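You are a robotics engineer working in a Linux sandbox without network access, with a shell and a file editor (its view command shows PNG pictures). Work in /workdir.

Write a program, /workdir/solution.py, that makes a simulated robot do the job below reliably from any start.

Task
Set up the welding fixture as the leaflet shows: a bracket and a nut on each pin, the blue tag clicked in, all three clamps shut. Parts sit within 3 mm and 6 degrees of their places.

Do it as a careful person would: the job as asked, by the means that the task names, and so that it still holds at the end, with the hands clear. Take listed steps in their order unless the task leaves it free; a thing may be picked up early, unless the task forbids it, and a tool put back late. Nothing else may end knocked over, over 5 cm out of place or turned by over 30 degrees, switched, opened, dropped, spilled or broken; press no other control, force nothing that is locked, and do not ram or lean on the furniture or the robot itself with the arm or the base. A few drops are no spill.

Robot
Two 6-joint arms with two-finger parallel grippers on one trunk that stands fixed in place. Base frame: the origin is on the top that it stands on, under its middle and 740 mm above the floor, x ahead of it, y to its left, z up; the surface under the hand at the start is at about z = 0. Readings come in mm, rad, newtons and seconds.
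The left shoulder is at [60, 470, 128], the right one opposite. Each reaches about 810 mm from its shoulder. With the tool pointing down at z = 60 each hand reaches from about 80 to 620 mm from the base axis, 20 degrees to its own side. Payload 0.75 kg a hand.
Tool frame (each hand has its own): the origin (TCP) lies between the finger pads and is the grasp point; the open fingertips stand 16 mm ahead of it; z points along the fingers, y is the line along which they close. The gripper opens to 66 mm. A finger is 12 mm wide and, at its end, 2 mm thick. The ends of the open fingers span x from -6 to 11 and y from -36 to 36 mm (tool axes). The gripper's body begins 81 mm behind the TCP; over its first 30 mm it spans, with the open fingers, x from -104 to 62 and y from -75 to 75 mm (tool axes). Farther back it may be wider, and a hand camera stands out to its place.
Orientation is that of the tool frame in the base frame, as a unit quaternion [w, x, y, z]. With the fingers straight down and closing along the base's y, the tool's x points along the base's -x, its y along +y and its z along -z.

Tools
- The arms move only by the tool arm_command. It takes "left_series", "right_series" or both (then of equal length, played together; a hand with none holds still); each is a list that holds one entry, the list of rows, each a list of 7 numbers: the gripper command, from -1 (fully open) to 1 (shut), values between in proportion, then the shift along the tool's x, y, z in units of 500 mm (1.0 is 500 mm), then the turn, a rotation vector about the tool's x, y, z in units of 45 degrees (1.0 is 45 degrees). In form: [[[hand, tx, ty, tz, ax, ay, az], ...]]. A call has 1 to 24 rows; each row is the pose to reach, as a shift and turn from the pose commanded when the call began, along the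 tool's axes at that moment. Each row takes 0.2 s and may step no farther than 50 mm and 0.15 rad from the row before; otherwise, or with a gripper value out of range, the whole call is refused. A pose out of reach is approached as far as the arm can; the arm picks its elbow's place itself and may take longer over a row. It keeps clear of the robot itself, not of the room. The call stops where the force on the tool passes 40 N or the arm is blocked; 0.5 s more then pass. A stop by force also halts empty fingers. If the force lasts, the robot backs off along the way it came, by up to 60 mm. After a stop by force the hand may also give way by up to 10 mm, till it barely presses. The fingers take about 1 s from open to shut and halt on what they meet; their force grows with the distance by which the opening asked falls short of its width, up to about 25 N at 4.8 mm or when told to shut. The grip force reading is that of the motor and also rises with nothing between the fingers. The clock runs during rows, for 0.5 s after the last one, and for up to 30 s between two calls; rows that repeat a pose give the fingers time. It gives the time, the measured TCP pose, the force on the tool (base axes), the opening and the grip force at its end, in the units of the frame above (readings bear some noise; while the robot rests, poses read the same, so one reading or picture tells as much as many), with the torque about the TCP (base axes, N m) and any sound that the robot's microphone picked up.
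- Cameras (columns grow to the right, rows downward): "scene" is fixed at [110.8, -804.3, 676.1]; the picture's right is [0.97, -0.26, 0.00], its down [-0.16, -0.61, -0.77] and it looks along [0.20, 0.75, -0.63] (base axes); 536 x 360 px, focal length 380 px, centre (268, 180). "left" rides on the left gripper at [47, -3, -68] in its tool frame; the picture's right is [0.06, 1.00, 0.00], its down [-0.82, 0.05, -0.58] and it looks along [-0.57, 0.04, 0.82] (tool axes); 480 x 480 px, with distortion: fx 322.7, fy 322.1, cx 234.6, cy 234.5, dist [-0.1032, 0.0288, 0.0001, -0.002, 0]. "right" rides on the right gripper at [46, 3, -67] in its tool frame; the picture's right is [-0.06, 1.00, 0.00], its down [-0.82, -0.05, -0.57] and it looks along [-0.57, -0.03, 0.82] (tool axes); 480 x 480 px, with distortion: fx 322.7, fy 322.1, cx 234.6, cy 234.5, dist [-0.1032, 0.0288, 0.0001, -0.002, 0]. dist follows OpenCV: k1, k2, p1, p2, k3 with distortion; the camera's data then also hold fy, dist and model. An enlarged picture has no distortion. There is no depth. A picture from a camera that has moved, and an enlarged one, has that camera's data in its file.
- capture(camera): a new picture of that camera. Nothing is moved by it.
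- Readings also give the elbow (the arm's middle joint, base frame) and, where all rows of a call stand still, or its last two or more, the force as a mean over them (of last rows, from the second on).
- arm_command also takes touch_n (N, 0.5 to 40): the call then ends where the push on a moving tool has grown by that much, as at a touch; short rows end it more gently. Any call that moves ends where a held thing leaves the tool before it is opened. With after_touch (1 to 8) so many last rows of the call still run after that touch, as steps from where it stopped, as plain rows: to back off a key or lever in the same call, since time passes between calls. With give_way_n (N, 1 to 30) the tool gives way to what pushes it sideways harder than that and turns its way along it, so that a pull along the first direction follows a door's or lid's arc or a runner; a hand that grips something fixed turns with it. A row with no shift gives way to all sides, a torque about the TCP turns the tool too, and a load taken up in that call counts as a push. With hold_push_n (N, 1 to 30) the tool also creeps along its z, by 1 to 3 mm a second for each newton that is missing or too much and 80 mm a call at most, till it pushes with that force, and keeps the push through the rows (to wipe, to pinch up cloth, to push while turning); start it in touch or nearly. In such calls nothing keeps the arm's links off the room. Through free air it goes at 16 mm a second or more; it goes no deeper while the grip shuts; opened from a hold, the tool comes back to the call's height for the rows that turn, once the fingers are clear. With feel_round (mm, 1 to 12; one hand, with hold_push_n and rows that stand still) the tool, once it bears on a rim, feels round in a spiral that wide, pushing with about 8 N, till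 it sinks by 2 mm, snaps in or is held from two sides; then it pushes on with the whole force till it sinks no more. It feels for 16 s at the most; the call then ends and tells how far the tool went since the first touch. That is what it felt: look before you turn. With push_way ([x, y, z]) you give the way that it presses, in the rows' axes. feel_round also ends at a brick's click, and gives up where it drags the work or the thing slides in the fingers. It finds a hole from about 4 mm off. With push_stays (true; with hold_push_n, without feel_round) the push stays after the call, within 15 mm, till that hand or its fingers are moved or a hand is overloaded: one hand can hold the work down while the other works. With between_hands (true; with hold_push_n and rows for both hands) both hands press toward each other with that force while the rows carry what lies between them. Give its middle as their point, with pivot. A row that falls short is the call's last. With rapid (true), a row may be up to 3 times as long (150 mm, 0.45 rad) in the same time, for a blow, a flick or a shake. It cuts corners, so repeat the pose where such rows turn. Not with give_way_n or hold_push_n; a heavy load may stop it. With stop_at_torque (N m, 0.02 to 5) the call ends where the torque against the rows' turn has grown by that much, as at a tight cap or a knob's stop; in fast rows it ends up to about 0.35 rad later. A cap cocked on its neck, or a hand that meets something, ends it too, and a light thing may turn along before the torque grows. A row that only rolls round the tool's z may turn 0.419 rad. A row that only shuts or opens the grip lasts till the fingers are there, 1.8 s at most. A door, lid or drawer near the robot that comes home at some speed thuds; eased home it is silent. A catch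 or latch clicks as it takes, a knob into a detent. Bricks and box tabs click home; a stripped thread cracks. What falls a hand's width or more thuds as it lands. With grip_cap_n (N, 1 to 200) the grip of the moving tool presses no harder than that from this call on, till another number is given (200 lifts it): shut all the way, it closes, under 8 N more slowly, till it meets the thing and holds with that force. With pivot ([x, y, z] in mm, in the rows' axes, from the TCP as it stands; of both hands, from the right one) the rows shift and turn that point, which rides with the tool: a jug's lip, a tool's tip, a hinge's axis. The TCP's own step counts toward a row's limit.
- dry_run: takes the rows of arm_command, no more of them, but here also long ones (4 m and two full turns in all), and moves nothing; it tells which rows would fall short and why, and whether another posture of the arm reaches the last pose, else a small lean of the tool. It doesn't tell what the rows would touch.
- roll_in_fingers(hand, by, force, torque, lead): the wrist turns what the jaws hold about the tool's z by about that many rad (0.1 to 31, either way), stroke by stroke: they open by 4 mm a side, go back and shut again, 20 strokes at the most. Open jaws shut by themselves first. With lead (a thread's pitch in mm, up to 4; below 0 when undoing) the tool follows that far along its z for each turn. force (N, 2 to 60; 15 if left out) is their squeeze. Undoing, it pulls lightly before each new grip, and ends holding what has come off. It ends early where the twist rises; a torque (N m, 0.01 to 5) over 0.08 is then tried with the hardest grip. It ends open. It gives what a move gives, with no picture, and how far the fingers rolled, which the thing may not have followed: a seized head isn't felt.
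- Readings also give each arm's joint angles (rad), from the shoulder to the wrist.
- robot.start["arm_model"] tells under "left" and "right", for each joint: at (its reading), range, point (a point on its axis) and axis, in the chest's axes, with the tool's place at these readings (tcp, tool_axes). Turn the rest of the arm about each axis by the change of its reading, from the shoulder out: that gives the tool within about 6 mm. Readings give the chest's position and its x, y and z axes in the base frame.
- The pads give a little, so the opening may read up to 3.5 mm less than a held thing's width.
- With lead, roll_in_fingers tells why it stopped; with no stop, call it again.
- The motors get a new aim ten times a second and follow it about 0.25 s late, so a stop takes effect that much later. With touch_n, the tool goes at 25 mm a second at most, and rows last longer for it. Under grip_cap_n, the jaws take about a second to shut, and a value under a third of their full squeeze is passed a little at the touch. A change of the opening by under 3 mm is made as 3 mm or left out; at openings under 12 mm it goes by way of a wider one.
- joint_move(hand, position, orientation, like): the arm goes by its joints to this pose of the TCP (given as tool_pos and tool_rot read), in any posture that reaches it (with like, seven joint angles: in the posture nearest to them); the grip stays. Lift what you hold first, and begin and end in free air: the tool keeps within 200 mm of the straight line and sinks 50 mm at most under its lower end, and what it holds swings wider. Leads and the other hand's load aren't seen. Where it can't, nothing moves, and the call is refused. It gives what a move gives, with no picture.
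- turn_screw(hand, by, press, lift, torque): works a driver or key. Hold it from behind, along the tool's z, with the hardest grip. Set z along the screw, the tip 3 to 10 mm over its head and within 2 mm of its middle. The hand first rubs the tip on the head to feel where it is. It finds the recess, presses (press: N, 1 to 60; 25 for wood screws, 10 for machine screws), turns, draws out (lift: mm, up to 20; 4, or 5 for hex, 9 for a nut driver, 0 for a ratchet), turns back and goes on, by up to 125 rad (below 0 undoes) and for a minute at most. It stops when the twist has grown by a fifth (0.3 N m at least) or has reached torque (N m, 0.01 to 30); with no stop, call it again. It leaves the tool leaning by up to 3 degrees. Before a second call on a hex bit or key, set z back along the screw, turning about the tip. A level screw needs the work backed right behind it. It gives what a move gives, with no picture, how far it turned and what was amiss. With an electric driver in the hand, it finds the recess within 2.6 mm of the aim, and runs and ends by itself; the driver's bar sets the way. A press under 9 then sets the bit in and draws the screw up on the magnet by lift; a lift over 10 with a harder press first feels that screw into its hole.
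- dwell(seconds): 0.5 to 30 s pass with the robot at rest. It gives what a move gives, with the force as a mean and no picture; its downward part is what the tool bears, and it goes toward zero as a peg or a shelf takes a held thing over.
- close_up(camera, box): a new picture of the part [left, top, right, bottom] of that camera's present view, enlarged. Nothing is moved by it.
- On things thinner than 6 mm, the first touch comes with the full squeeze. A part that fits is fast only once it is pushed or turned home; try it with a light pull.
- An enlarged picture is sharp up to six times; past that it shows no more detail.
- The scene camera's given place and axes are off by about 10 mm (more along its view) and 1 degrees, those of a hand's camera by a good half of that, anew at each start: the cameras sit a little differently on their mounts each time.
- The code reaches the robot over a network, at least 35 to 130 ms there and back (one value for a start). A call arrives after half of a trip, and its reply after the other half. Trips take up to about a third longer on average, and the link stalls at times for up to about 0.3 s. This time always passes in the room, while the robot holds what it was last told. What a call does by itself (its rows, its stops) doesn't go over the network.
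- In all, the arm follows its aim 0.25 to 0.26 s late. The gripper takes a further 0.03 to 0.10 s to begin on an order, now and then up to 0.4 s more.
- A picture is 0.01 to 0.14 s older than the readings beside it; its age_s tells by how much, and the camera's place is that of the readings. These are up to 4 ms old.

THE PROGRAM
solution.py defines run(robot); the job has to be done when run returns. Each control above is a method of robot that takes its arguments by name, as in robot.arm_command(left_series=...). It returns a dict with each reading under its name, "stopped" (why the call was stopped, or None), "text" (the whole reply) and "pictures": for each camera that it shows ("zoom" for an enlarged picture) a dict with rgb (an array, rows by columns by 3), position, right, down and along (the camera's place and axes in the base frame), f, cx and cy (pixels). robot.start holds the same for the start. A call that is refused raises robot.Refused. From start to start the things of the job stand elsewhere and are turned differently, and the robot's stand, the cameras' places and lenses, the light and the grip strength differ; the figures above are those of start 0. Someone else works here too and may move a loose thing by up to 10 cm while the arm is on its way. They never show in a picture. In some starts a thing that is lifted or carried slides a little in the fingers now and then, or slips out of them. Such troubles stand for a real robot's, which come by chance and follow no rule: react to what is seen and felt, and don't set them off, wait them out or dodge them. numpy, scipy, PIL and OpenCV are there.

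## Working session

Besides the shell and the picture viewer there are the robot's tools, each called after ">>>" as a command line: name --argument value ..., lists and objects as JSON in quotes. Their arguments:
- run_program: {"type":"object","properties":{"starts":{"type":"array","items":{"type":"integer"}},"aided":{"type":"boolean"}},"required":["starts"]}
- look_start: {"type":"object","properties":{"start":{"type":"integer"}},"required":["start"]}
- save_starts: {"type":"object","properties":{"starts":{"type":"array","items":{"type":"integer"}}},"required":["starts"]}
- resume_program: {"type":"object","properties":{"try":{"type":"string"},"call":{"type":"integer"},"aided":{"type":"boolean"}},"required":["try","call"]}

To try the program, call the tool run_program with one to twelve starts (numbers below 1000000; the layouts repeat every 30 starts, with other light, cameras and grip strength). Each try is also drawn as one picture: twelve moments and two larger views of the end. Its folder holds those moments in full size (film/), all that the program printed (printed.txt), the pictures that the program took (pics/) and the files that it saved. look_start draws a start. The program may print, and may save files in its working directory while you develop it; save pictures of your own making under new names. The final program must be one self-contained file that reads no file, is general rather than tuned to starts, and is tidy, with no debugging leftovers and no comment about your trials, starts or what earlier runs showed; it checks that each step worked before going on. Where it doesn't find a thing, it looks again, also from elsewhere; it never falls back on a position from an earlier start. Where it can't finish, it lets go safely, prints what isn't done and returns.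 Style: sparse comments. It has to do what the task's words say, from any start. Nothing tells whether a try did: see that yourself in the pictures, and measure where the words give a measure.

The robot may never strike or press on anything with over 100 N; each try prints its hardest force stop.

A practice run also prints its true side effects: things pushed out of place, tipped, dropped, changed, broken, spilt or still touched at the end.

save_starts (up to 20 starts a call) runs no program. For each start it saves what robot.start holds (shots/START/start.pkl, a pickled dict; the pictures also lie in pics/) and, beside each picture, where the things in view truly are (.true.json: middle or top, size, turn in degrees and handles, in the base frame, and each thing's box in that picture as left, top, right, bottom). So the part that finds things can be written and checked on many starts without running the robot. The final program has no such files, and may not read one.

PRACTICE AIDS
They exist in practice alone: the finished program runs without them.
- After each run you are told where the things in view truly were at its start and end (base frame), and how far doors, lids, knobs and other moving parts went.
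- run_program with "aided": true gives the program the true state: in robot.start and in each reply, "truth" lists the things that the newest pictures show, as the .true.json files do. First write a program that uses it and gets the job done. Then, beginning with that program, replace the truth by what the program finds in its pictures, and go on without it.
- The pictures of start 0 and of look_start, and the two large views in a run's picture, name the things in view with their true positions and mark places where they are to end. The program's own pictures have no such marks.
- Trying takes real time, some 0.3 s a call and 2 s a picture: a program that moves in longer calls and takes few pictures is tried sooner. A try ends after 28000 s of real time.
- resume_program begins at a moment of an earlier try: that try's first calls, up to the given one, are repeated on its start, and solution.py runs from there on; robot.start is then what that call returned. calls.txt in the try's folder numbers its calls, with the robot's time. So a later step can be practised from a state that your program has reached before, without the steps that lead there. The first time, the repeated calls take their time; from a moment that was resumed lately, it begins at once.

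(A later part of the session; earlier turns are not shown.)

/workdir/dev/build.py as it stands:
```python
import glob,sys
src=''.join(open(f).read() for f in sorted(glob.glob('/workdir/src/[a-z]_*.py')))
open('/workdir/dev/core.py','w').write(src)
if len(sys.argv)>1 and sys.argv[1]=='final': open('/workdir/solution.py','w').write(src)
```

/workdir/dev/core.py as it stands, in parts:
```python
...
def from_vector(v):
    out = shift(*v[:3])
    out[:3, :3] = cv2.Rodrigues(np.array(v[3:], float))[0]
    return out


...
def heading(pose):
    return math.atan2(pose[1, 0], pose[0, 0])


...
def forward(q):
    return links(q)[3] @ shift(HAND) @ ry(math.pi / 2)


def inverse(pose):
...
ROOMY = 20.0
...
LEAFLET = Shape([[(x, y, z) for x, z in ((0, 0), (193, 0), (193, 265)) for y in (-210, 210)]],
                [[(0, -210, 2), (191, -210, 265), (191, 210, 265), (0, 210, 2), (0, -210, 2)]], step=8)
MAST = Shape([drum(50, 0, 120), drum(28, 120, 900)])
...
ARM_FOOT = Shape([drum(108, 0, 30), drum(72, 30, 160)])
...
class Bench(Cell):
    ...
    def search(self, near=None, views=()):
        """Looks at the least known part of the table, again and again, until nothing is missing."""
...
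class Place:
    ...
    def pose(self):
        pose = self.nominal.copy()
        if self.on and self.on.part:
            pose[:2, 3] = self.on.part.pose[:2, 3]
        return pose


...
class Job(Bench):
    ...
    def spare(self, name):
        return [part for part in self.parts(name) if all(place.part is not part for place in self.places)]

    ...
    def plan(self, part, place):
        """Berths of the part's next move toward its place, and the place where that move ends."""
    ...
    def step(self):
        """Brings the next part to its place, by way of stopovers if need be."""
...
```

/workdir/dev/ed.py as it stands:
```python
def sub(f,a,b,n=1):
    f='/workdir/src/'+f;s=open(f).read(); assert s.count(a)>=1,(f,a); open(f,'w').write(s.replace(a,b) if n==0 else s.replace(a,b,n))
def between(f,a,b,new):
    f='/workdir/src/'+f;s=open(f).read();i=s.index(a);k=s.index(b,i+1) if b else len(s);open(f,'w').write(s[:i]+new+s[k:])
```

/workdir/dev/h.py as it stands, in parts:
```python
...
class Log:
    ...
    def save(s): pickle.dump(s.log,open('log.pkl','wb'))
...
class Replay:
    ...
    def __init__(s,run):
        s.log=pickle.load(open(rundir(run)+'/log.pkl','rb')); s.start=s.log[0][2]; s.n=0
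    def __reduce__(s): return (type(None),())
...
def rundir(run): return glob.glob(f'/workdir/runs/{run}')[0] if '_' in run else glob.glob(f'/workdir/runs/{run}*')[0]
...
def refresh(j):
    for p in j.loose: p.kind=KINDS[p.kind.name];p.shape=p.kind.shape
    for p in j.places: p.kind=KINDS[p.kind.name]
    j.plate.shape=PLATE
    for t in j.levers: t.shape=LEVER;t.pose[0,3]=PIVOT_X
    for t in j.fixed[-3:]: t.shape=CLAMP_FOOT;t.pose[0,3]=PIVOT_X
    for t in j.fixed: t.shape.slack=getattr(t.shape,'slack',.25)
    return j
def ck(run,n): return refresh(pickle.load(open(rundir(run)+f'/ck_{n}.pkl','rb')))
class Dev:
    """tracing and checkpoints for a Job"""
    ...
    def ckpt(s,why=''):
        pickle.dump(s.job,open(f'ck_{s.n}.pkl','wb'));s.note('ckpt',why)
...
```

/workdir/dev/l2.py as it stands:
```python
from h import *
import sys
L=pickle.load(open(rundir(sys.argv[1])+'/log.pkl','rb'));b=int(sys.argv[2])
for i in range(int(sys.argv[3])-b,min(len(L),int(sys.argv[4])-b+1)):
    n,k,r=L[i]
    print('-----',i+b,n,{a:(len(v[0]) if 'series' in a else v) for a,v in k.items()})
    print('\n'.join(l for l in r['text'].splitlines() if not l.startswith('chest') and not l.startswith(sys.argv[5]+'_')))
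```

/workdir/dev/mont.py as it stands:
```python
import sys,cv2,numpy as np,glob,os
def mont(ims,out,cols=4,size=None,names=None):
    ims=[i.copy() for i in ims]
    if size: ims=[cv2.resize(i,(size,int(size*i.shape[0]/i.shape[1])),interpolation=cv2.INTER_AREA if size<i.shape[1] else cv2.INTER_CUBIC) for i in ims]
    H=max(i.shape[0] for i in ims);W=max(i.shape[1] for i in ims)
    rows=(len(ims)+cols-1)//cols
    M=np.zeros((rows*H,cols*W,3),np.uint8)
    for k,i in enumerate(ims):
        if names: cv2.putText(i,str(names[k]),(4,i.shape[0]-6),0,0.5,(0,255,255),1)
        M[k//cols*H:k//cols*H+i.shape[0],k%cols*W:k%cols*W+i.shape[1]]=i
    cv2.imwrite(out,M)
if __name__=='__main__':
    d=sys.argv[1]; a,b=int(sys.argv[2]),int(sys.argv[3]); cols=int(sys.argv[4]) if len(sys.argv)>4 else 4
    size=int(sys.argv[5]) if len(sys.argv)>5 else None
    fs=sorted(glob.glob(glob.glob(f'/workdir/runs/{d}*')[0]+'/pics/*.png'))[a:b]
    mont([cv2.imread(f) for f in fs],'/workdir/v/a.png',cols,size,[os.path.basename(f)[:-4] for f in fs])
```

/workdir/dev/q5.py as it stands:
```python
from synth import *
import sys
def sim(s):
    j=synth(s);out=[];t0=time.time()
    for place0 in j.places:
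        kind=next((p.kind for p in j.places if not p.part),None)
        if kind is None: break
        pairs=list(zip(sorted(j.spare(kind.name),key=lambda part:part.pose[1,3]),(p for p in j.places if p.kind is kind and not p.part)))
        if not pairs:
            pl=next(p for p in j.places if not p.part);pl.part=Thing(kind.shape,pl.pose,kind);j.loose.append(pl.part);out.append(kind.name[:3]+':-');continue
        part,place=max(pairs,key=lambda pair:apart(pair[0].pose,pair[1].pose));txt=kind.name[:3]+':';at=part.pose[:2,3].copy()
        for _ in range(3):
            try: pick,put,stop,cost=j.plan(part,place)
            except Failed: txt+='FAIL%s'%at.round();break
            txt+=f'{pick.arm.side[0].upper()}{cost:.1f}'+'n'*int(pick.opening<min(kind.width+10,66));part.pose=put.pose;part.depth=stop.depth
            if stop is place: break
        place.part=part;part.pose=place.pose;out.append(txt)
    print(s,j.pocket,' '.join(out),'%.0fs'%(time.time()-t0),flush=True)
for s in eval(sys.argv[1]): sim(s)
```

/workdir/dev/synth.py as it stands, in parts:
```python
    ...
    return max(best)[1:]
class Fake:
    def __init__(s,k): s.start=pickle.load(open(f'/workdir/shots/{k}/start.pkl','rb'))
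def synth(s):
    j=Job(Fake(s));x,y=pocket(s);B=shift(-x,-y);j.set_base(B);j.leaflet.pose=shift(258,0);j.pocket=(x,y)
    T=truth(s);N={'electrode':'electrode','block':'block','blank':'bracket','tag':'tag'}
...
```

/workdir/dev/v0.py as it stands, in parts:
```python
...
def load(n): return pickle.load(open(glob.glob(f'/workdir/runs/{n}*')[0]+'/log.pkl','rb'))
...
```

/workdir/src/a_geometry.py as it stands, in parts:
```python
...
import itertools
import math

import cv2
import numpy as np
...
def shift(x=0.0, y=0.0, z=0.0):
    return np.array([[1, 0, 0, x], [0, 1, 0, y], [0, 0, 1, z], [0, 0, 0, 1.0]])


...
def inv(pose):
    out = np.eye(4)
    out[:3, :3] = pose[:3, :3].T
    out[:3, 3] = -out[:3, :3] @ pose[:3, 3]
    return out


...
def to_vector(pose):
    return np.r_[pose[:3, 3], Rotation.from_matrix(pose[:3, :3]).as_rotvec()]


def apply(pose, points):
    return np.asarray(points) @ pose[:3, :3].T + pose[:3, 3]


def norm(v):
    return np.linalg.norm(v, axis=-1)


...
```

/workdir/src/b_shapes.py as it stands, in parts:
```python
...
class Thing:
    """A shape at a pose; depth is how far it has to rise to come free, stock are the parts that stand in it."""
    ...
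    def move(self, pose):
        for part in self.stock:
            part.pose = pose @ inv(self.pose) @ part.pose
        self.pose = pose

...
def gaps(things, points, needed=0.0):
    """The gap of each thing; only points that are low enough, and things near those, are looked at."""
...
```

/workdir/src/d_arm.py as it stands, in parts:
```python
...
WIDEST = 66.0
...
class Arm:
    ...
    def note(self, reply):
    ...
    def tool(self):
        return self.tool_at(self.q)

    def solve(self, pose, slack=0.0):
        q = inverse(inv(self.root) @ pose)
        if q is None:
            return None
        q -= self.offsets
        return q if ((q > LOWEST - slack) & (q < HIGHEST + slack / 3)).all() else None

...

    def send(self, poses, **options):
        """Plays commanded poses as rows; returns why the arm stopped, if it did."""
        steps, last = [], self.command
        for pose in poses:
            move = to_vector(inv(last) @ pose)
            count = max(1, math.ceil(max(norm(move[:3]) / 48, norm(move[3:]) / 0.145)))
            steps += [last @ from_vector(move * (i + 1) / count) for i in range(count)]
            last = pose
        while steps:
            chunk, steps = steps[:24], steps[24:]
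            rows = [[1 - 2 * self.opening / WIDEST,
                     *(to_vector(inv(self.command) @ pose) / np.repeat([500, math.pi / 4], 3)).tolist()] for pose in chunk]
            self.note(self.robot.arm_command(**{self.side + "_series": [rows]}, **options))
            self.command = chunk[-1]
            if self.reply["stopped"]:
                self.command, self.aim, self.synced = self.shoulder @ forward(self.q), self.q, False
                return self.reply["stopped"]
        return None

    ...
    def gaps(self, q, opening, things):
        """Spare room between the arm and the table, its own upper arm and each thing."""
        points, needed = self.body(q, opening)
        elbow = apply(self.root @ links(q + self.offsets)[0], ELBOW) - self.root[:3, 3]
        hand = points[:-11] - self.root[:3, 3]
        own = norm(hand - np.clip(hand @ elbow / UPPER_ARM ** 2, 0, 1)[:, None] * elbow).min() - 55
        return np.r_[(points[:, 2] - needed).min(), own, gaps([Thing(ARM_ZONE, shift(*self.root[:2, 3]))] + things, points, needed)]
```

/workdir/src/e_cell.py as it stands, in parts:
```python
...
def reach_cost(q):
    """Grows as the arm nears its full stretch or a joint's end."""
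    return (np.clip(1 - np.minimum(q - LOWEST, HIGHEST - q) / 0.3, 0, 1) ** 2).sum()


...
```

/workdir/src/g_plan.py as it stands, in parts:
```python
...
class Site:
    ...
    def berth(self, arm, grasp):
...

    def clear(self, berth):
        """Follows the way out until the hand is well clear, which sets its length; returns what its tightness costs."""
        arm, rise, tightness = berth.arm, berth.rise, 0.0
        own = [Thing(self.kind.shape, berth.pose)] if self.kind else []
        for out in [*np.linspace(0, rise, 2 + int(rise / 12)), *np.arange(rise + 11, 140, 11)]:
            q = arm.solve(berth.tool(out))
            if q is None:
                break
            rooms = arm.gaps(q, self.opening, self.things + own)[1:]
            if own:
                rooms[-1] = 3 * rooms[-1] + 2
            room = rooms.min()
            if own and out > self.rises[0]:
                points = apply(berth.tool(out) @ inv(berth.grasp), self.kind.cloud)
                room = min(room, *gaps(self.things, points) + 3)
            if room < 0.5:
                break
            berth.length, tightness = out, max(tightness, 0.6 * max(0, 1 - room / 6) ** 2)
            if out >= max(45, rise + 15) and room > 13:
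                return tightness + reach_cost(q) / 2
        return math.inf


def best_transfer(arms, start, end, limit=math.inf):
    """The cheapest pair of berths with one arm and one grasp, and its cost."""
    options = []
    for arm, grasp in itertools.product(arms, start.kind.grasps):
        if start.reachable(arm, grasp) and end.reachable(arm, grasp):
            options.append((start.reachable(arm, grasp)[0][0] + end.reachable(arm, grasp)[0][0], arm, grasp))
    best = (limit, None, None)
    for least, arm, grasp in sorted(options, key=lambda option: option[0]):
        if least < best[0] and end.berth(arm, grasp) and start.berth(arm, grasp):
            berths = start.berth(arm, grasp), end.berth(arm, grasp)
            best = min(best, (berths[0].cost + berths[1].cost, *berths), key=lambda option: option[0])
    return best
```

```bash
cd /workdir/dev; export OMP_NUM_THREADS=1; cat > e1.py <<'E'
from ed import *
sub('d_arm.py','''            if self.reply["stopped"]:
                self.command, self.aim, self.synced = self.shoulder @ forward(self.q), self.q, False
                return self.reply["stopped"]
''','''            stop = self.reply["stopped"] or ("hand out of reach" in self.reply["text"] and "a pose is out of reach")
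            if stop:
                self.command, self.aim, self.synced = self.shoulder @ forward(self.q), self.q, False
                return stop
''')
sub('../dev/h.py','''    for t in j.fixed: t.shape.slack=getattr(t.shape,'slack',.25)
''','''    j.leaflet.shape=LEAFLET;j.mast.shape=MAST
    for t in j.feet: t.shape=ARM_FOOT
''')
E
python3 e1.py; python3 build.py; (python3 q5.py "range(30)" > /workdir/v/plan_all.txt 2>&1 &) ; cat > ../solution.py <<'E'
import sys; sys.path.insert(0,'/workdir/dev')
from h import *
def run(robot):
    D=Dev(robot,('031',347));j=D.job
    try:
        while any(not p.part for p in j.places): j.step(); D.ckpt('step')
    finally: D.R.save()
E
```

```text
(no output)
```

>>> resume_program --try "031_start6" --call 347

```text
start 6: the program crashed; ended at 728 s after 5 calls; force stops 0; side effects: none; picture: runs/034_start6/film.png
truly, at the start (base frame, mm): copper electrode middle [417.0, -314.0, 15.0], turned -112.0 degrees; white rest block middle [517.0, -199.0, 21.0], turned -20.0 degrees; bracket blank middle [185.0, 345.0, 17.0], turned 12.0 degrees; weld nut middle [193.0, -165.0, 24.0], turned -98.0 degrees; copper electrode middle [277.0, -473.0, 15.0], turned -159.0 degrees; black locating pin middle [248.0, -209.0, 31.0], turned -98.0 degrees; white rest block middle [47.0, -173.0, 21.0], turned -82.0 degrees; bracket blank middle [388.0, 481.0, 17.0], turned -135.0 degrees; weld nut middle [253.0, -173.0, 24.0], turned -98.0 degrees; copper electrode middle [324.0, -351.0, 15.0], turned 28.0 degrees; black locating pin middle [307.0, -217.0, 31.0], turned -98.0 degrees; white rest block middle [405.0, -220.0, 21.0], turned 117.0 degrees; bracket blank middle [444.0, 205.0, 17.0], turned 84.0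 degrees; weld nut middle [312.0, -182.0, 24.0], turned -98.0 degrees; blue data tag middle [407.0, -150.0, 13.0], turned 83.0 degrees; middle red clamp middle [404.0, 50.0, 79.0], turned to 90.0 degrees (shut 0.0, open 90.0)
truly, at the end (base frame, mm): white rest block middle [321.0, 50.0, 29.0], turned 90.0 degrees; bracket blank middle [185.0, 345.0, 17.0], turned 12.0 degrees; weld nut middle [192.0, -168.0, 24.0], turned -98.0 degrees; white rest block middle [320.0, 149.0, 29.0], turned 90.0 degrees; bracket blank middle [259.0, 150.0, 55.0], turned 180.0 degrees; weld nut middle [251.0, -176.0, 24.0], turned -98.0 degrees; copper electrode middle [244.0, 50.0, 23.0], turned 74.0 degrees; white rest block middle [320.0, -50.0, 29.0], turned -90.0 degrees; bracket blank middle [260.0, -51.0, 55.0], turned -180.0 degrees; weld nut middle [310.0, -184.0, 24.0], turned -97.0 degrees; blue data tag middle [183.0, 0.0, 21.0], turned 82.0 degrees; left red clamp middle [404.0, 150.0, 79.0], turned to 90.0 degrees (shut 0.0, open 90.0); pin and nut holder middle [248.0, -194.0, 13.0], turned -98.0 degrees; middle red clamp middle [404.0, 50.0, 79.0], turned to 90.0 degrees (shut 0.0, open 90.0)
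truly, parts that move: middle red clamp turns from 0 (shut) to 90 (open) degrees: 90 at the start, 90 to 90 on the way, 90 at the end; right red clamp turns from 0 (shut) to 90 (open) degrees: 90 at the start, 90 to 90 on the way, 90 at the end; left red clamp turns from 0 (shut) to 90 (open) degrees: 90 at the start, 90 to 90 on the way, 90 at the end
Traceback (most recent call last):
  File "solution.py", line 6, in run
    while any(not p.part for p in j.places): j.step(); D.ckpt('step')
                                             ~~~~~~^^
  File "/workdir/dev/core.py", line 1522, in step
    self.take(part, pick)
    ~~~~~~~~~^^^^^^^^^^^^
  File "/workdir/dev/core.py", line 1387, in take
    if not arm.land(berth.tool(min(7, above)), berth.tool(), 1.3):
           ~~~~~~~~^^^^^^^^^^^^^^^^^^^^^^^^^^^^^^^^^^^^^^^^^^^^^^
  File "/workdir/dev/core.py", line 842, in land
    self.slide(near, *[near] * bool(attempt), goal, step=4, hold=3, touch_n=15)
    ~~~~~~~~~~^^^^^^^^^^^^^^^^^^^^^^^^^^^^^^^^^^^^^^^^^^^^^^^^^^^^^^^^^^^^^^^^^
  File "/workdir/dev/core.py", line 831, in slide
    raise Failed(stop)
core.Failed: a pose is out of reach
```

```bash
cd /workdir/dev; cat ../runs/034*/trace.txt; python3 l2.py 034 347 348 360 right | cut -c1-300 | grep -v -e torque -e gripper -e elbow; cat ../v/plan_all.txt; python3 - <<'E'
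from h import *
j=ck('031',347);a=j.arms[1];print(a.calibration,a.root[:3,3],a.bias)
p=j.spare('bracket')[0];print(p.pose[:3,3],heading(p.pose))
pick,put,stop,c=j.plan(p,next(x for x in j.places if not x.part));q=a.solve(pick.tool());print(q,a.gaps(q,66,[]),pick.tool(),a.shoulder@forward(q))
E
```

```text
347 move bracket left True 1.69 24
349 #1 take bracket l [0.1 0.9 -0.1 -0.0 -0.0 -0.3] 243 0.80 0.99 x1.3
351 #2 take bracket l [-0.5 -0.2 -0.1 0.0 0.0 -0.2] 224 0.81 1.00 x1.0
----- 348 arm_command {'left_series': 20}
time: 722.8
left_tool_pos: [199.0, 349.6, 95.1]
left_tool_rot: [-0.196, -0.121, 0.973, -0.004]
left_wrist_force: [6.8, -4.0, 0.0]
left_mean force: [6.6, -3.61, 0.36]
left_joint angles: [0.471, -0.248, 0.0, 2.358, 0.229, 1.365, 0.632]
left joints allow a turn about the tool's z of: [3.665, -2.443]
----- 349 close_up {'camera': 'left', 'box': [46, 0, 401, 355]}
1.25 times; it has an f, cx and cy of its own
----- 350 arm_command {'left_series': 10}
time: 726.0
left_tool_pos: [177.6, 346.0, 45.5]
left_tool_rot: [-0.194, -0.121, 0.974, -0.009]
left_wrist_force: [2.5, 0.3, 5.2]
left_mean force: [2.08, 0.18, 4.44]
left_joint angles: [0.522, -0.188, 0.0, 2.506, 0.271, 1.145, 0.616]
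left joints allow a turn about the tool's z of: [3.665, -2.443]
----- 351 capture {'camera': 'left'}
taken
----- 352 arm_command {'left_series': 10, 'touch_n': 15}
time: 727.7
left_tool_pos: [173.2, 345.7, 37.6]
left_tool_rot: [-0.195, -0.118, 0.974, -0.01]
left_wrist_force: [1.8, 0.9, 5.1]
left_joint angles: [0.531, -0.175, 0.0, 2.529, 0.281, 1.11, 0.604]
left hand out of reach, approached as far as the arm can: row 4 (row 4: the arm would meet the robot's body; short by 6.0 mm and 0.0 rad)
left joints allow a turn about the tool's z of: [2.094, 0.0]
0 (295, 50) tag:R0.0 ele:R0.1 ele:R0.2 ele:L1.3 pin:R1.3 pin:R0.4 pin:R0.3 blo:L1.0 blo:R1.0 blo:R1.0 bra:L1.2 bra:L0.6 bra:- nut:R1.8L0.3 nut:R0.7 nut:R0.6 12s
1 (295, -100) tag:R0.0 ele:R0.1 ele:R0.1 ele:R0.2 pin:R0.3 pin:R0.3 pin:R0.3 blo:R5.1R1.0 blo:R1.0 blo:R1.0 bra:L2.4R0.6 bra:L2.4R0.6 bra:L0.6 nut:R0.6 nut:R0.6 nut:R0.6 13s
2 (295, 0) tag:R0.0 ele:R0.8 ele:R0.4 ele:R0.1 pin:R0.7 pin:R0.3 pin:R0.3 blo:R1.0 blo:R1.0 blo:R1.0 bra:L0.6 bra:L2.4R0.6 bra:L0.8 nut:R1.7 nut:R0.6 nut:R0.6 7s
3 (295, 100) tag:R0.0 ele:R0.1 ele:L0.8 ele:R0.5 pin:L1.0 pin:R0.7 pin:R0.3 blo:R1.1 blo:R2.2L0.9 blo:R1.0 bra:L0.6 bra:L0.6 bra:L0.6 nut:L1.0 nut:L1.2 nut:R0.6 5s
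4 (295, 0) tag:R0.0 ele:R0.1 ele:R0.4 ele:R0.1 pin:R0.7 pin:R0.3 pin:R0.3 blo:R1.0 blo:R1.0 blo:R1.0 bra:L2.4R0.6 bra:L0.6 bra:L0.6 nut:R1.7 nut:R0.6 nut:R0.6 6s
5 (295, 0) tag:- ele:R0.1 ele:R0.1 ele:L0.1 pin:R0.7 pin:R0.3 pin:R0.3 blo:R1.0 blo:R1.0 blo:R1.0 bra:L2.4R0.6 bra:L0.6 bra:L0.6 nut:R1.7 nut:R0.6 nut:R0.6 7s
6 (245, 50) tag:R0.0 ele:R0.8 ele:R0.1 ele:R0.1 pin:R1.0 pin:R0.3 pin:R0.3 blo:R2.2L0.9 blo:R1.0 blo:R1.0 bra:L0.6 bra:L1.6 bra:L1.6 nut:L1.5 nut:R0.6 nut:R0.6 9s
7 (295, 100) tag:R0.0 ele:R0.4 ele:R0.1 ele:L0.1 pin:L1.9 pin:R0.7 pin:R0.3 blo:R2.2L0.9 blo:R1.0 blo:R1.0 bra:L0.6 bra:L0.6 bra:L0.6 nut:L1.4 nut:L1.1 nut:R0.6 14s
8 (295, -100) tag:R0.1 ele:R0.1 ele:R0.1 ele:R0.1 pin:R0.3 pin:R0.3 pin:R0.3 blo:R1.1 blo:R0.9 blo:R1.0 bra:L0.6 bra:R1.4 bra:L2.4R0.6 nut:R0.6 nut:R0.6 nut:R0.6 9s
9 (295, 150) tag:- ele:R0.2 ele:R1.1 ele:L0.1 pin:L1.1 pin:R1.3 pin:R0.4 blo:L1.2 blo:R2.2L0.9 blo:R1.0 bra:FAIL[273. 183.] bra:L0.6 bra:L0.6 nut:L1.0 nut:L1.4 nut:R0.7 26s
10 (295, 0) tag:L0.6 ele:R0.1 ele:R0.1 ele:L0.1 pin:R0.7 pin:R0.3 pin:R0.3 blo:R1.0 blo:R1.0 blo:R1.0 bra:L2.4R0.6 bra:L0.8 bra:L0.6 nut:R1.7 nut:R0.6 nut:R0.6 8s
11 (295, 100) tag:R0.0 ele:R0.5 ele:R0.1 ele:R1.3L0.1 pin:L1.9 pin:R0.7 pin:R0.3 blo:R2.2L0.9 blo:R1.0 blo:R1.0 bra:L0.6 bra:L0.6 bra:L0.6 nut:L1.4 nut:L1.1 nut:R0.6 14s
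12 (295, 50) tag:R0.0 ele:R0.2 ele:L0.1 ele:R0.1 pin:R1.3 pin:R0.4 pin:R0.3 blo:R1.0 blo:R1.1 blo:R2.2L0.9 bra:L1.4 bra:L1.1 bra:L0.6 nut:R1.8L0.3 nut:R0.7 nut:R0.6 14s
13 (295, 150) tag:R0.2 ele:R1.1 ele:R0.2 ele:L0.1 pin:L1.9 pin:L1.3 pin:R0.4 blo:R2.2L0.9 blo:R1.0 blo:R2.2L0.9 bra:L0.6 bra:L0.6 bra:L0.6 nut:L1.4 nut:L1.0 nut:R0.7 20s
14 (295, 0) tag:FAIL[ 329. -211.] ele:R0.1 ele:R0.1 ele:- pin:R0.7 pin:R0.3 pin:R0.3 blo:R1.0 blo:R1.6 blo:R1.0 bra:L2.4R0.6 bra:L0.6 bra:L0.6 nut:R1.7 nut:R0.6 nut:R0.6 16s
15 (295, 0) tag:FAIL[198. -66.] ele:R0.5 ele:R0.5 ele:R0.1 pin:R0.7 pin:R0.3 pin:R0.3 blo:R1.0 blo:R1.0 blo:R1.0 bra:L2.6R0.6 bra:L0.6 bra:L0.6 nut:R1.7 nut:R0.6 nut:R0.6 21s
16 (295, 100) tag:R0.0 ele:R0.1 ele:L0.1 ele:R0.4 pin:L1.0 pin:R0.7 pin:R0.3 blo:R1.0 blo:R2.1L0.9 blo:R1.0 bra:L0.6 bra:FAIL[-69. 384.] bra:L0.6 nut:L1.0 nut:L1.0 nut:R0.6 31s
17 (295, 50) tag:R0.0 ele:R1.1 ele:R0.2 ele:R0.1 pin:R1.3 pin:R0.4 pin:R0.3 blo:R2.1L0.9 blo:R1.0 blo:R1.0 bra:L1.3 bra:L0.6 bra:L0.6 nut:R1.8L0.3 nut:R0.7 nut:R0.6 13s
18 (295, 50) tag:- ele:R0.2 ele:FAIL[183. -65.] ele:R0.1 pin:R1.3 pin:R0.4 pin:R0.3 blo:R2.2L0.9 blo:R1.0 blo:R1.0 bra:L1.5 bra:L0.6 bra:L0.6 nut:R1.8L0.3 nut:R0.7 nut:R0.6 24s
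19 (245, 50) tag:R0.0 ele:R0.1 ele:R0.8 ele:R0.1 pin:R1.0 pin:R0.3 pin:R0.3 blo:R1.4 blo:R1.0 blo:R1.0 bra:L0.8 bra:L0.6 bra:L0.6 nut:R1.8L0.3 nut:R0.6 nut:R0.6 9s
20 (295, 0) tag:R0.0 ele:R0.1 ele:R0.1 ele:L0.2 pin:R0.7 pin:R0.3 pin:R0.3 blo:R1.0 blo:R1.0 blo:R1.0 bra:L0.6 bra:L0.6 bra:L2.4R0.6 nut:R1.7 nut:R0.6 nut:R0.6 8s
21 (245, -50) tag:- ele:R0.2 ele:R0.1 ele:R0.1 pin:R0.3 pin:R0.3 pin:R0.3 blo:R1.0 blo:R0.9 blo:R1.0 bra:L2.4R0.6 bra:L0.8 bra:FAIL[-184.  376.] nut:R0.6 nut:R0.6 nut:R0.6 16s
22 (295, 0) tag:R1.7 ele:R0.1 ele:R0.1 ele:L0.1 pin:R0.7 pin:R0.3 pin:R0.3 blo:R1.0 blo:R1.0 blo:R1.0 bra:L2.4R0.6 bra:L0.6 bra:L0.6 nut:R1.7 nut:R0.6 nut:R0.6 10s
23 (195, 0) tag:R0.0 ele:R0.7 ele:FAIL[175. -88.] ele:R0.1 pin:R0.4 pin:R0.3 pin:R0.3 blo:R1.1 blo:R1.0 blo:R1.0 bra:L0.6 bra:L2.4 bra:L0.6 nut:R0.8 nut:R0.6 nut:R0.6 27s
24 (245, 50) tag:R0.0 ele:R0.8 ele:R0.1 ele:R0.1 pin:R1.0 pin:R0.3 pin:R0.3 blo:R1.0 blo:R1.0 blo:R1.4 bra:L0.6 bra:L0.8 bra:L0.6 nut:L1.1 nut:R0.6 nut:R0.6 6s
25 (295, 0) tag:R0.0 ele:R0.1 ele:R0.4 ele:R0.1 pin:R0.7 pin:R0.3 pin:R0.3 blo:R3.5R1.0 blo:R1.5 blo:R1.0 bra:L2.4R0.6 bra:L1.6 bra:L0.6 nut:R1.7 nut:R0.6 nut:R0.6 13s
26 (295, 50) tag:R0.0 ele:R1.1 ele:R0.2 ele:R0.1 pin:R1.3 pin:R0.4 pin:R0.3 blo:R2.1L0.9 blo:R1.0 blo:R1.0 bra:L2.6R0.6 bra:L0.6 bra:L0.6 nut:R1.8L0.3 nut:R0.7 nut:R0.6 16s
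27 (295, 0) tag:FAIL[209.  84.] ele:R0.5 ele:R0.1 ele:R0.1 pin:R0.7 pin:R0.3 pin:R0.3 blo:R1.0 blo:R5.2R1.0 blo:R1.0 bra:L2.4R0.6 bra:L0.6 bra:L0.6 nut:R1.7 nut:R0.6 nut:R0.6 24s
28 (295, 100) tag:R0.0 ele:R0.1 ele:L0.2 ele:R0.4 pin:L1.1 pin:R0.7 pin:R0.3 blo:R1.0 blo:R1.0 blo:R2.2L0.9 bra:L4.0nL0.6 bra:L0.6 bra:L0.6 nut:L1.0 nut:L0.9 nut:R0.6 18s
29 (295, 100) tag:R0.1 ele:R0.4 ele:R1.3L0.1 ele:R0.1 pin:L1.1 pin:R0.7 pin:R0.3 blo:R1.0 blo:R2.2L0.9 blo:R1.0 bra:L0.6 bra:L0.6 bra:L1.0 nut:L1.0 nut:L1.4 nut:R0.6 9s
[  0.08  -0.     0.    -0.03   0.01   0.05  -7.1    3.83   6.77  -0.    -0.     0.   -17.09 -10.22   0.63] [-183.32  422.43  128.63] [-0. -0. -0.  0. -0. -0.]
[-45.96 298.08   0.24] 0.22345652060122195
[-0.55 -0.13  2.56 -0.3   1.04 -0.6 ] [ 8.07 63.66  3.83] [[ -0.89  -0.22  -0.4  -78.38]
 [ -0.2    0.98  -0.09 292.75]
 [  0.41   0.    -0.91  23.65]
 [  0.     0.     0.     1.  ]] [[ -0.89  -0.24  -0.38 167.38]
 [ -0.23   0.97  -0.06 343.34]
 [  0.39   0.03  -0.92  21.38]
 [  0.     0.     0.     1.  ]]
```

```bash
cd /workdir/dev; export OMP_NUM_THREADS=1; cat > e1.py <<'E'
from ed import *
sub('a_geometry.py','import math\n','import math\nimport re\n')
sub('d_arm.py','''            rows = [[1 - 2 * self.opening / WIDEST,
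                     *(to_vector(inv(self.command) @ pose) / np.repeat([500, math.pi / 4], 3)).tolist()] for pose in chunk]
            self.note(self.robot.arm_command(**{self.side + "_series": [rows]}, **options))
''','''            self.note(self.robot.arm_command(**self.series(chunk), **options))
''')
sub('d_arm.py','''    def send(self, poses''','''    def series(self, poses):
        moves = [to_vector(inv(self.command) @ pose) / np.repeat([500, math.pi / 4], 3) for pose in poses]
        return {self.side + "_series": [[[1 - 2 * self.opening / WIDEST, *move.tolist()] for move in moves]]}

    def allows(self, path):
        """Whether the robot's own guard lets the hand go this way close to the arm's foot, with some to spare."""
        poses = [forward(q) for q in [*np.linspace(self.aim, path[0], 5)[1:-1], *path]]
        poses = [self.shoulder @ shift(*-4 * pose[:2, 3] / norm(pose[:2, 3]), -3) @ pose for pose in poses]
        short = re.search(r"fall short: row ([\\d, ]+)", self.robot.dry_run(**self.series(poses))["text"])
        return not short or int(short[1].split(",")[-1]) <= 3

    def send(self, poses''')
sub('d_arm.py','between the arm and the table, its own upper arm and each thing','between the arm and the table, its own upper arm, the guarded zone round its foot and each thing')
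between('g_plan.py','    def clear(self, berth)','def best_transfer','''    def clear(self, berth):
        """Follows the way out until the hand is well clear, which sets its length; returns what its tightness costs."""
        arm, rise, path, tightest, guarded = berth.arm, berth.rise, [], ROOMY, ROOMY
        own = [Thing(self.kind.shape, berth.pose)] if self.kind else []
        for out in [*np.linspace(0, rise, 2 + int(rise / 12)), *np.arange(rise + 11, 140, 11)]:
            q = arm.solve(berth.tool(out))
            if q is None:
                break
            _, upper_arm, zone, *rooms = arm.gaps(q, self.opening, self.things + own)
            if own:
                rooms[-1] = 3 * rooms[-1] + 2
            if own and out > self.rises[0]:
                rooms.extend(gaps(self.things, apply(berth.tool(out) @ inv(berth.grasp), self.kind.cloud)) + 3)
            room = min(upper_arm, zone + 20, *rooms)
            if room < 0.5:
                break
            path.append(q)
            berth.length, tightest, guarded = out, min(tightest, room), min(guarded, zone)
            if out >= max(45, rise + 15) and min(room, zone) > 13:
                if guarded > 16 or arm.allows(path[::-1]):
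                    return 0.6 * max(0, 1 - tightest / 6) ** 2 + max(0, 16 - guarded) / 60 + reach_cost(q) / 2
                break
        return math.inf


''')
sub('../dev/synth.py','''class Fake:
''','''class Fake:
    n=0
    def dry_run(s,**k): Fake.n+=1;return {'text':''}
''')
E
python3 e1.py; python3 build.py; python3 q5.py "[16,21]"
```

```text
16 (295, 100) tag:R0.0 ele:R0.1 ele:L0.1 ele:R0.4 pin:L1.0 pin:R0.7 pin:R0.3 blo:R1.0 blo:R2.1L0.9 blo:R1.0 bra:L0.6 bra:FAIL[-69. 384.] bra:L0.6 nut:L1.0 nut:L1.0 nut:R0.6 37s
21 (245, -50) tag:- ele:R0.4 ele:R0.1 ele:R0.1 pin:R0.3 pin:R0.3 pin:R0.3 blo:R1.0 blo:R0.9 blo:R1.0 bra:L2.4R0.6 bra:L0.8 bra:FAIL[-184.  376.] nut:R0.6 nut:R0.6 nut:R0.6 18s
```

>>> resume_program --try "031_start6" --call 347

```text
start 6: the program crashed; ended at 738 s after 192 calls; force stops 0; side effects: none; picture: runs/035_start6/film.png
truly, at the start (base frame, mm): copper electrode middle [417.0, -314.0, 15.0], turned -112.0 degrees; white rest block middle [517.0, -199.0, 21.0], turned -20.0 degrees; bracket blank middle [185.0, 345.0, 17.0], turned 12.0 degrees; weld nut middle [193.0, -165.0, 24.0], turned -98.0 degrees; copper electrode middle [277.0, -473.0, 15.0], turned -159.0 degrees; black locating pin middle [248.0, -209.0, 31.0], turned -98.0 degrees; white rest block middle [47.0, -173.0, 21.0], turned -82.0 degrees; bracket blank middle [388.0, 481.0, 17.0], turned -135.0 degrees; weld nut middle [253.0, -173.0, 24.0], turned -98.0 degrees; copper electrode middle [324.0, -351.0, 15.0], turned 28.0 degrees; black locating pin middle [307.0, -217.0, 31.0], turned -98.0 degrees; white rest block middle [405.0, -220.0, 21.0], turned 117.0 degrees; bracket blank middle [444.0, 205.0, 17.0], turned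 84.0 degrees; weld nut middle [312.0, -182.0, 24.0], turned -98.0 degrees; blue data tag middle [407.0, -150.0, 13.0], turned 83.0 degrees; middle red clamp middle [404.0, 50.0, 79.0], turned to 90.0 degrees (shut 0.0, open 90.0)
truly, at the end (base frame, mm): white rest block middle [321.0, 50.0, 29.0], turned 90.0 degrees; bracket blank middle [185.0, 345.0, 17.0], turned 12.0 degrees; weld nut middle [192.0, -168.0, 24.0], turned -98.0 degrees; white rest block middle [320.0, 149.0, 29.0], turned 90.0 degrees; bracket blank middle [259.0, 150.0, 55.0], turned 180.0 degrees; weld nut middle [251.0, -176.0, 24.0], turned -98.0 degrees; copper electrode middle [244.0, 50.0, 23.0], turned 74.0 degrees; black locating pin middle [246.0, -51.0, 35.0], turned -77.0 degrees; white rest block middle [320.0, -50.0, 29.0], turned -90.0 degrees; bracket blank middle [260.0, -51.0, 55.0], turned -180.0 degrees; weld nut middle [310.0, -184.0, 24.0], turned -97.0 degrees; blue data tag middle [183.0, 0.0, 21.0], turned 82.0 degrees; right red clamp middle [404.0, -50.0, 79.0], turned to 90.0 degrees (shut 0.0, open 90.0); middle red clamp middle [404.0, 50.0, 79.0], turned to 90.0 degrees (shut 0.0, open 90.0); pin and nut holder middle [248.0, -194.0, 13.0], turned -98.0 degrees; left red clamp middle [404.0, 150.0, 79.0], turned to 90.0 degrees (shut 0.0, open 90.0)
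truly, parts that move: middle red clamp turns from 0 (shut) to 90 (open) degrees: 90 at the start, 90 to 90 on the way, 90 at the end; right red clamp turns from 0 (shut) to 90 (open) degrees: 90 at the start, 90 to 90 on the way, 90 at the end; left red clamp turns from 0 (shut) to 90 (open) degrees: 90 at the start, 90 to 90 on the way, 90 at the end
Traceback (most recent call last):
  File "solution.py", line 6, in run
    while any(not p.part for p in j.places): j.step(); D.ckpt('step')
                                             ~~~~~~^^
  File "/workdir/dev/core.py", line 1532, in step
    pick, put, stop, cost = self.plan(part, place)
                            ~~~~~~~~~^^^^^^^^^^^^^
  File "/workdir/dev/core.py", line 1367, in plan
    raise Failed(f"no hand can bring the {part.kind.name} to its place")
core.Failed: no hand can bring the bracket to its place
```

```bash
cd /workdir/dev; export OMP_NUM_THREADS=1; python3 - <<'E'
from h import *
L=pickle.load(open(rundir('035')+'/log.pkl','rb'))
import collections
print(collections.Counter(re.sub(r'[\d.]+ (mm|rad)','',r['text'])[:170] for n,k,r in L[1:]).most_common(12))
j=ck('031',347);a=j.arms[1]
rows=L[1][1]['left_series'][0]
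for r in rows:
    p=a.command@from_vector(np.array(r[1:])*np.repeat([500,math.pi/4],3));q=inverse(inv(a.shoulder)@p);print(p[:3,3],q,a.gaps(q,66,[]))
print(L[1][2]['text'])
E
```

```text
[('every row is in reach', 62), ("left hand would fall short: row 13, 14, 15, 16, 17 (row 13: the arm would meet the robot's body; short by  and ; no clear posture reaches the last pose from here; it does", 18), ("left hand would fall short: row 11, 12, 13, 14 (row 11: the arm would meet the robot's body; short by  and ; no clear posture reaches the last pose from here; it does wit", 17), ("left hand would fall short: row 11, 12, 13, 14, 15 (row 11: the arm would meet the robot's body; short by  and ; no clear posture reaches the last pose from here; it does", 16), ("left hand would fall short: row 12, 13, 14, 15, 16 (row 12: the arm would meet the robot's body; short by  and ; no clear posture reaches the last pose from here; it does", 13), ("left hand would fall short: row 12, 13, 14, 15 (row 12: the arm would meet the robot's body; short by  and ; no clear posture reaches the last pose from here; it does wit", 12), ("left hand would fall short: row 9, 10, 11, 12 (row 9: the arm would meet the robot's body; short by  and ; no clear posture reaches the last pose from here; it does with ", 10), ("left hand would fall short: row 8, 9, 10 (row 8: the arm would meet the robot's body; short by  and ; no clear posture reaches the last pose from here; it does with the t", 8), ("left hand would fall short: row 14, 15, 16, 17 (row 14: the arm would meet the robot's body; short by  and ; no clear posture reaches the last pose from here; it does wit", 5), ("left hand would fall short: row 10, 11, 12, 13, 14 (row 10: the arm would meet the robot's body; short by  and ; no clear posture reaches the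 last pose from here; it does", 4), ("left hand would fall short: row 9, 10, 11, 12, 13 (row 9: the arm would meet the robot's body; short by  and ; no clear posture reaches the last pose from here; it does w", 4), ("left hand would fall short: row 7, 8, 9, 10 (row 7: the arm would meet the robot's body; short by  and ; no clear posture reaches the last pose from here; it does with th", 4)]
[307.69  48.36 156.15] [-1.12  0.43  1.22  0.21  1.45 -1.24] [137.34 205.15  20.  ]
[300.77 160.64 177.32] [-0.96  0.12  1.6   0.11  1.43 -1.12] [159.32 200.8   20.  ]
[258.76 266.49 172.42] [-0.81 -0.2   1.97  0.01  1.41 -1.  ] [155.74 161.31  20.  ]
[190.76 350.85 139.9 ] [-0.65 -0.51  2.35 -0.08  1.39 -0.89] [124.8   75.75   9.73]
[189.17 350.48 129.02] [-0.65 -0.5   2.39 -0.08  1.35 -0.89] [113.93  71.24   5.91]
[187.56 350.1  118.14] [-0.66 -0.49  2.42 -0.09  1.31 -0.89] [103.05  66.89   3.09]
[185.95 349.71 107.26] [-0.67 -0.48  2.45 -0.09  1.26 -0.89] [92.17 62.89  3.29]
[184.33 349.31  96.38] [-0.67 -0.47  2.48 -0.09  1.22 -0.89] [81.29 59.75 -0.99]
[182.7 348.9  85.5] [-0.68 -0.45  2.51 -0.09  1.17 -0.89] [70.41 57.6  -2.12]
[181.05 348.48  74.62] [-0.69 -0.43  2.53 -0.1   1.12 -0.89] [59.54 54.08 -3.24]
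[179.4  348.05  63.74] [-0.69 -0.41  2.56 -0.1   1.08 -0.89] [48.66 51.31 -4.37]
[177.74 347.61  52.86] [-0.7  -0.38  2.58 -0.11  1.02 -0.89] [37.78 49.63 -5.49]
[176.06 347.16  41.98] [-0.71 -0.35  2.61 -0.11  0.97 -0.88] [26.9  49.09 -6.62]
[174.37 346.69  31.1 ] [-0.71 -0.32  2.63 -0.12  0.92 -0.88] [16.02 48.59 -7.74]
[172.67 346.21  20.21] [-0.72 -0.28  2.65 -0.13  0.86 -0.88] [ 5.15 48.45 -8.86]
[172.63 346.18  17.21] [-0.72 -0.27  2.66 -0.13  0.85 -0.87] [ 2.15 48.71 -8.86]
left hand would fall short: row 13, 14, 15, 16 (row 13: the arm would meet the robot's body; short by 9.0 mm and 0.0 rad; no clear posture reaches the last pose from here; it does with the tool turned by [0.14, 0.227, -0.017] rad about the base axes)
```

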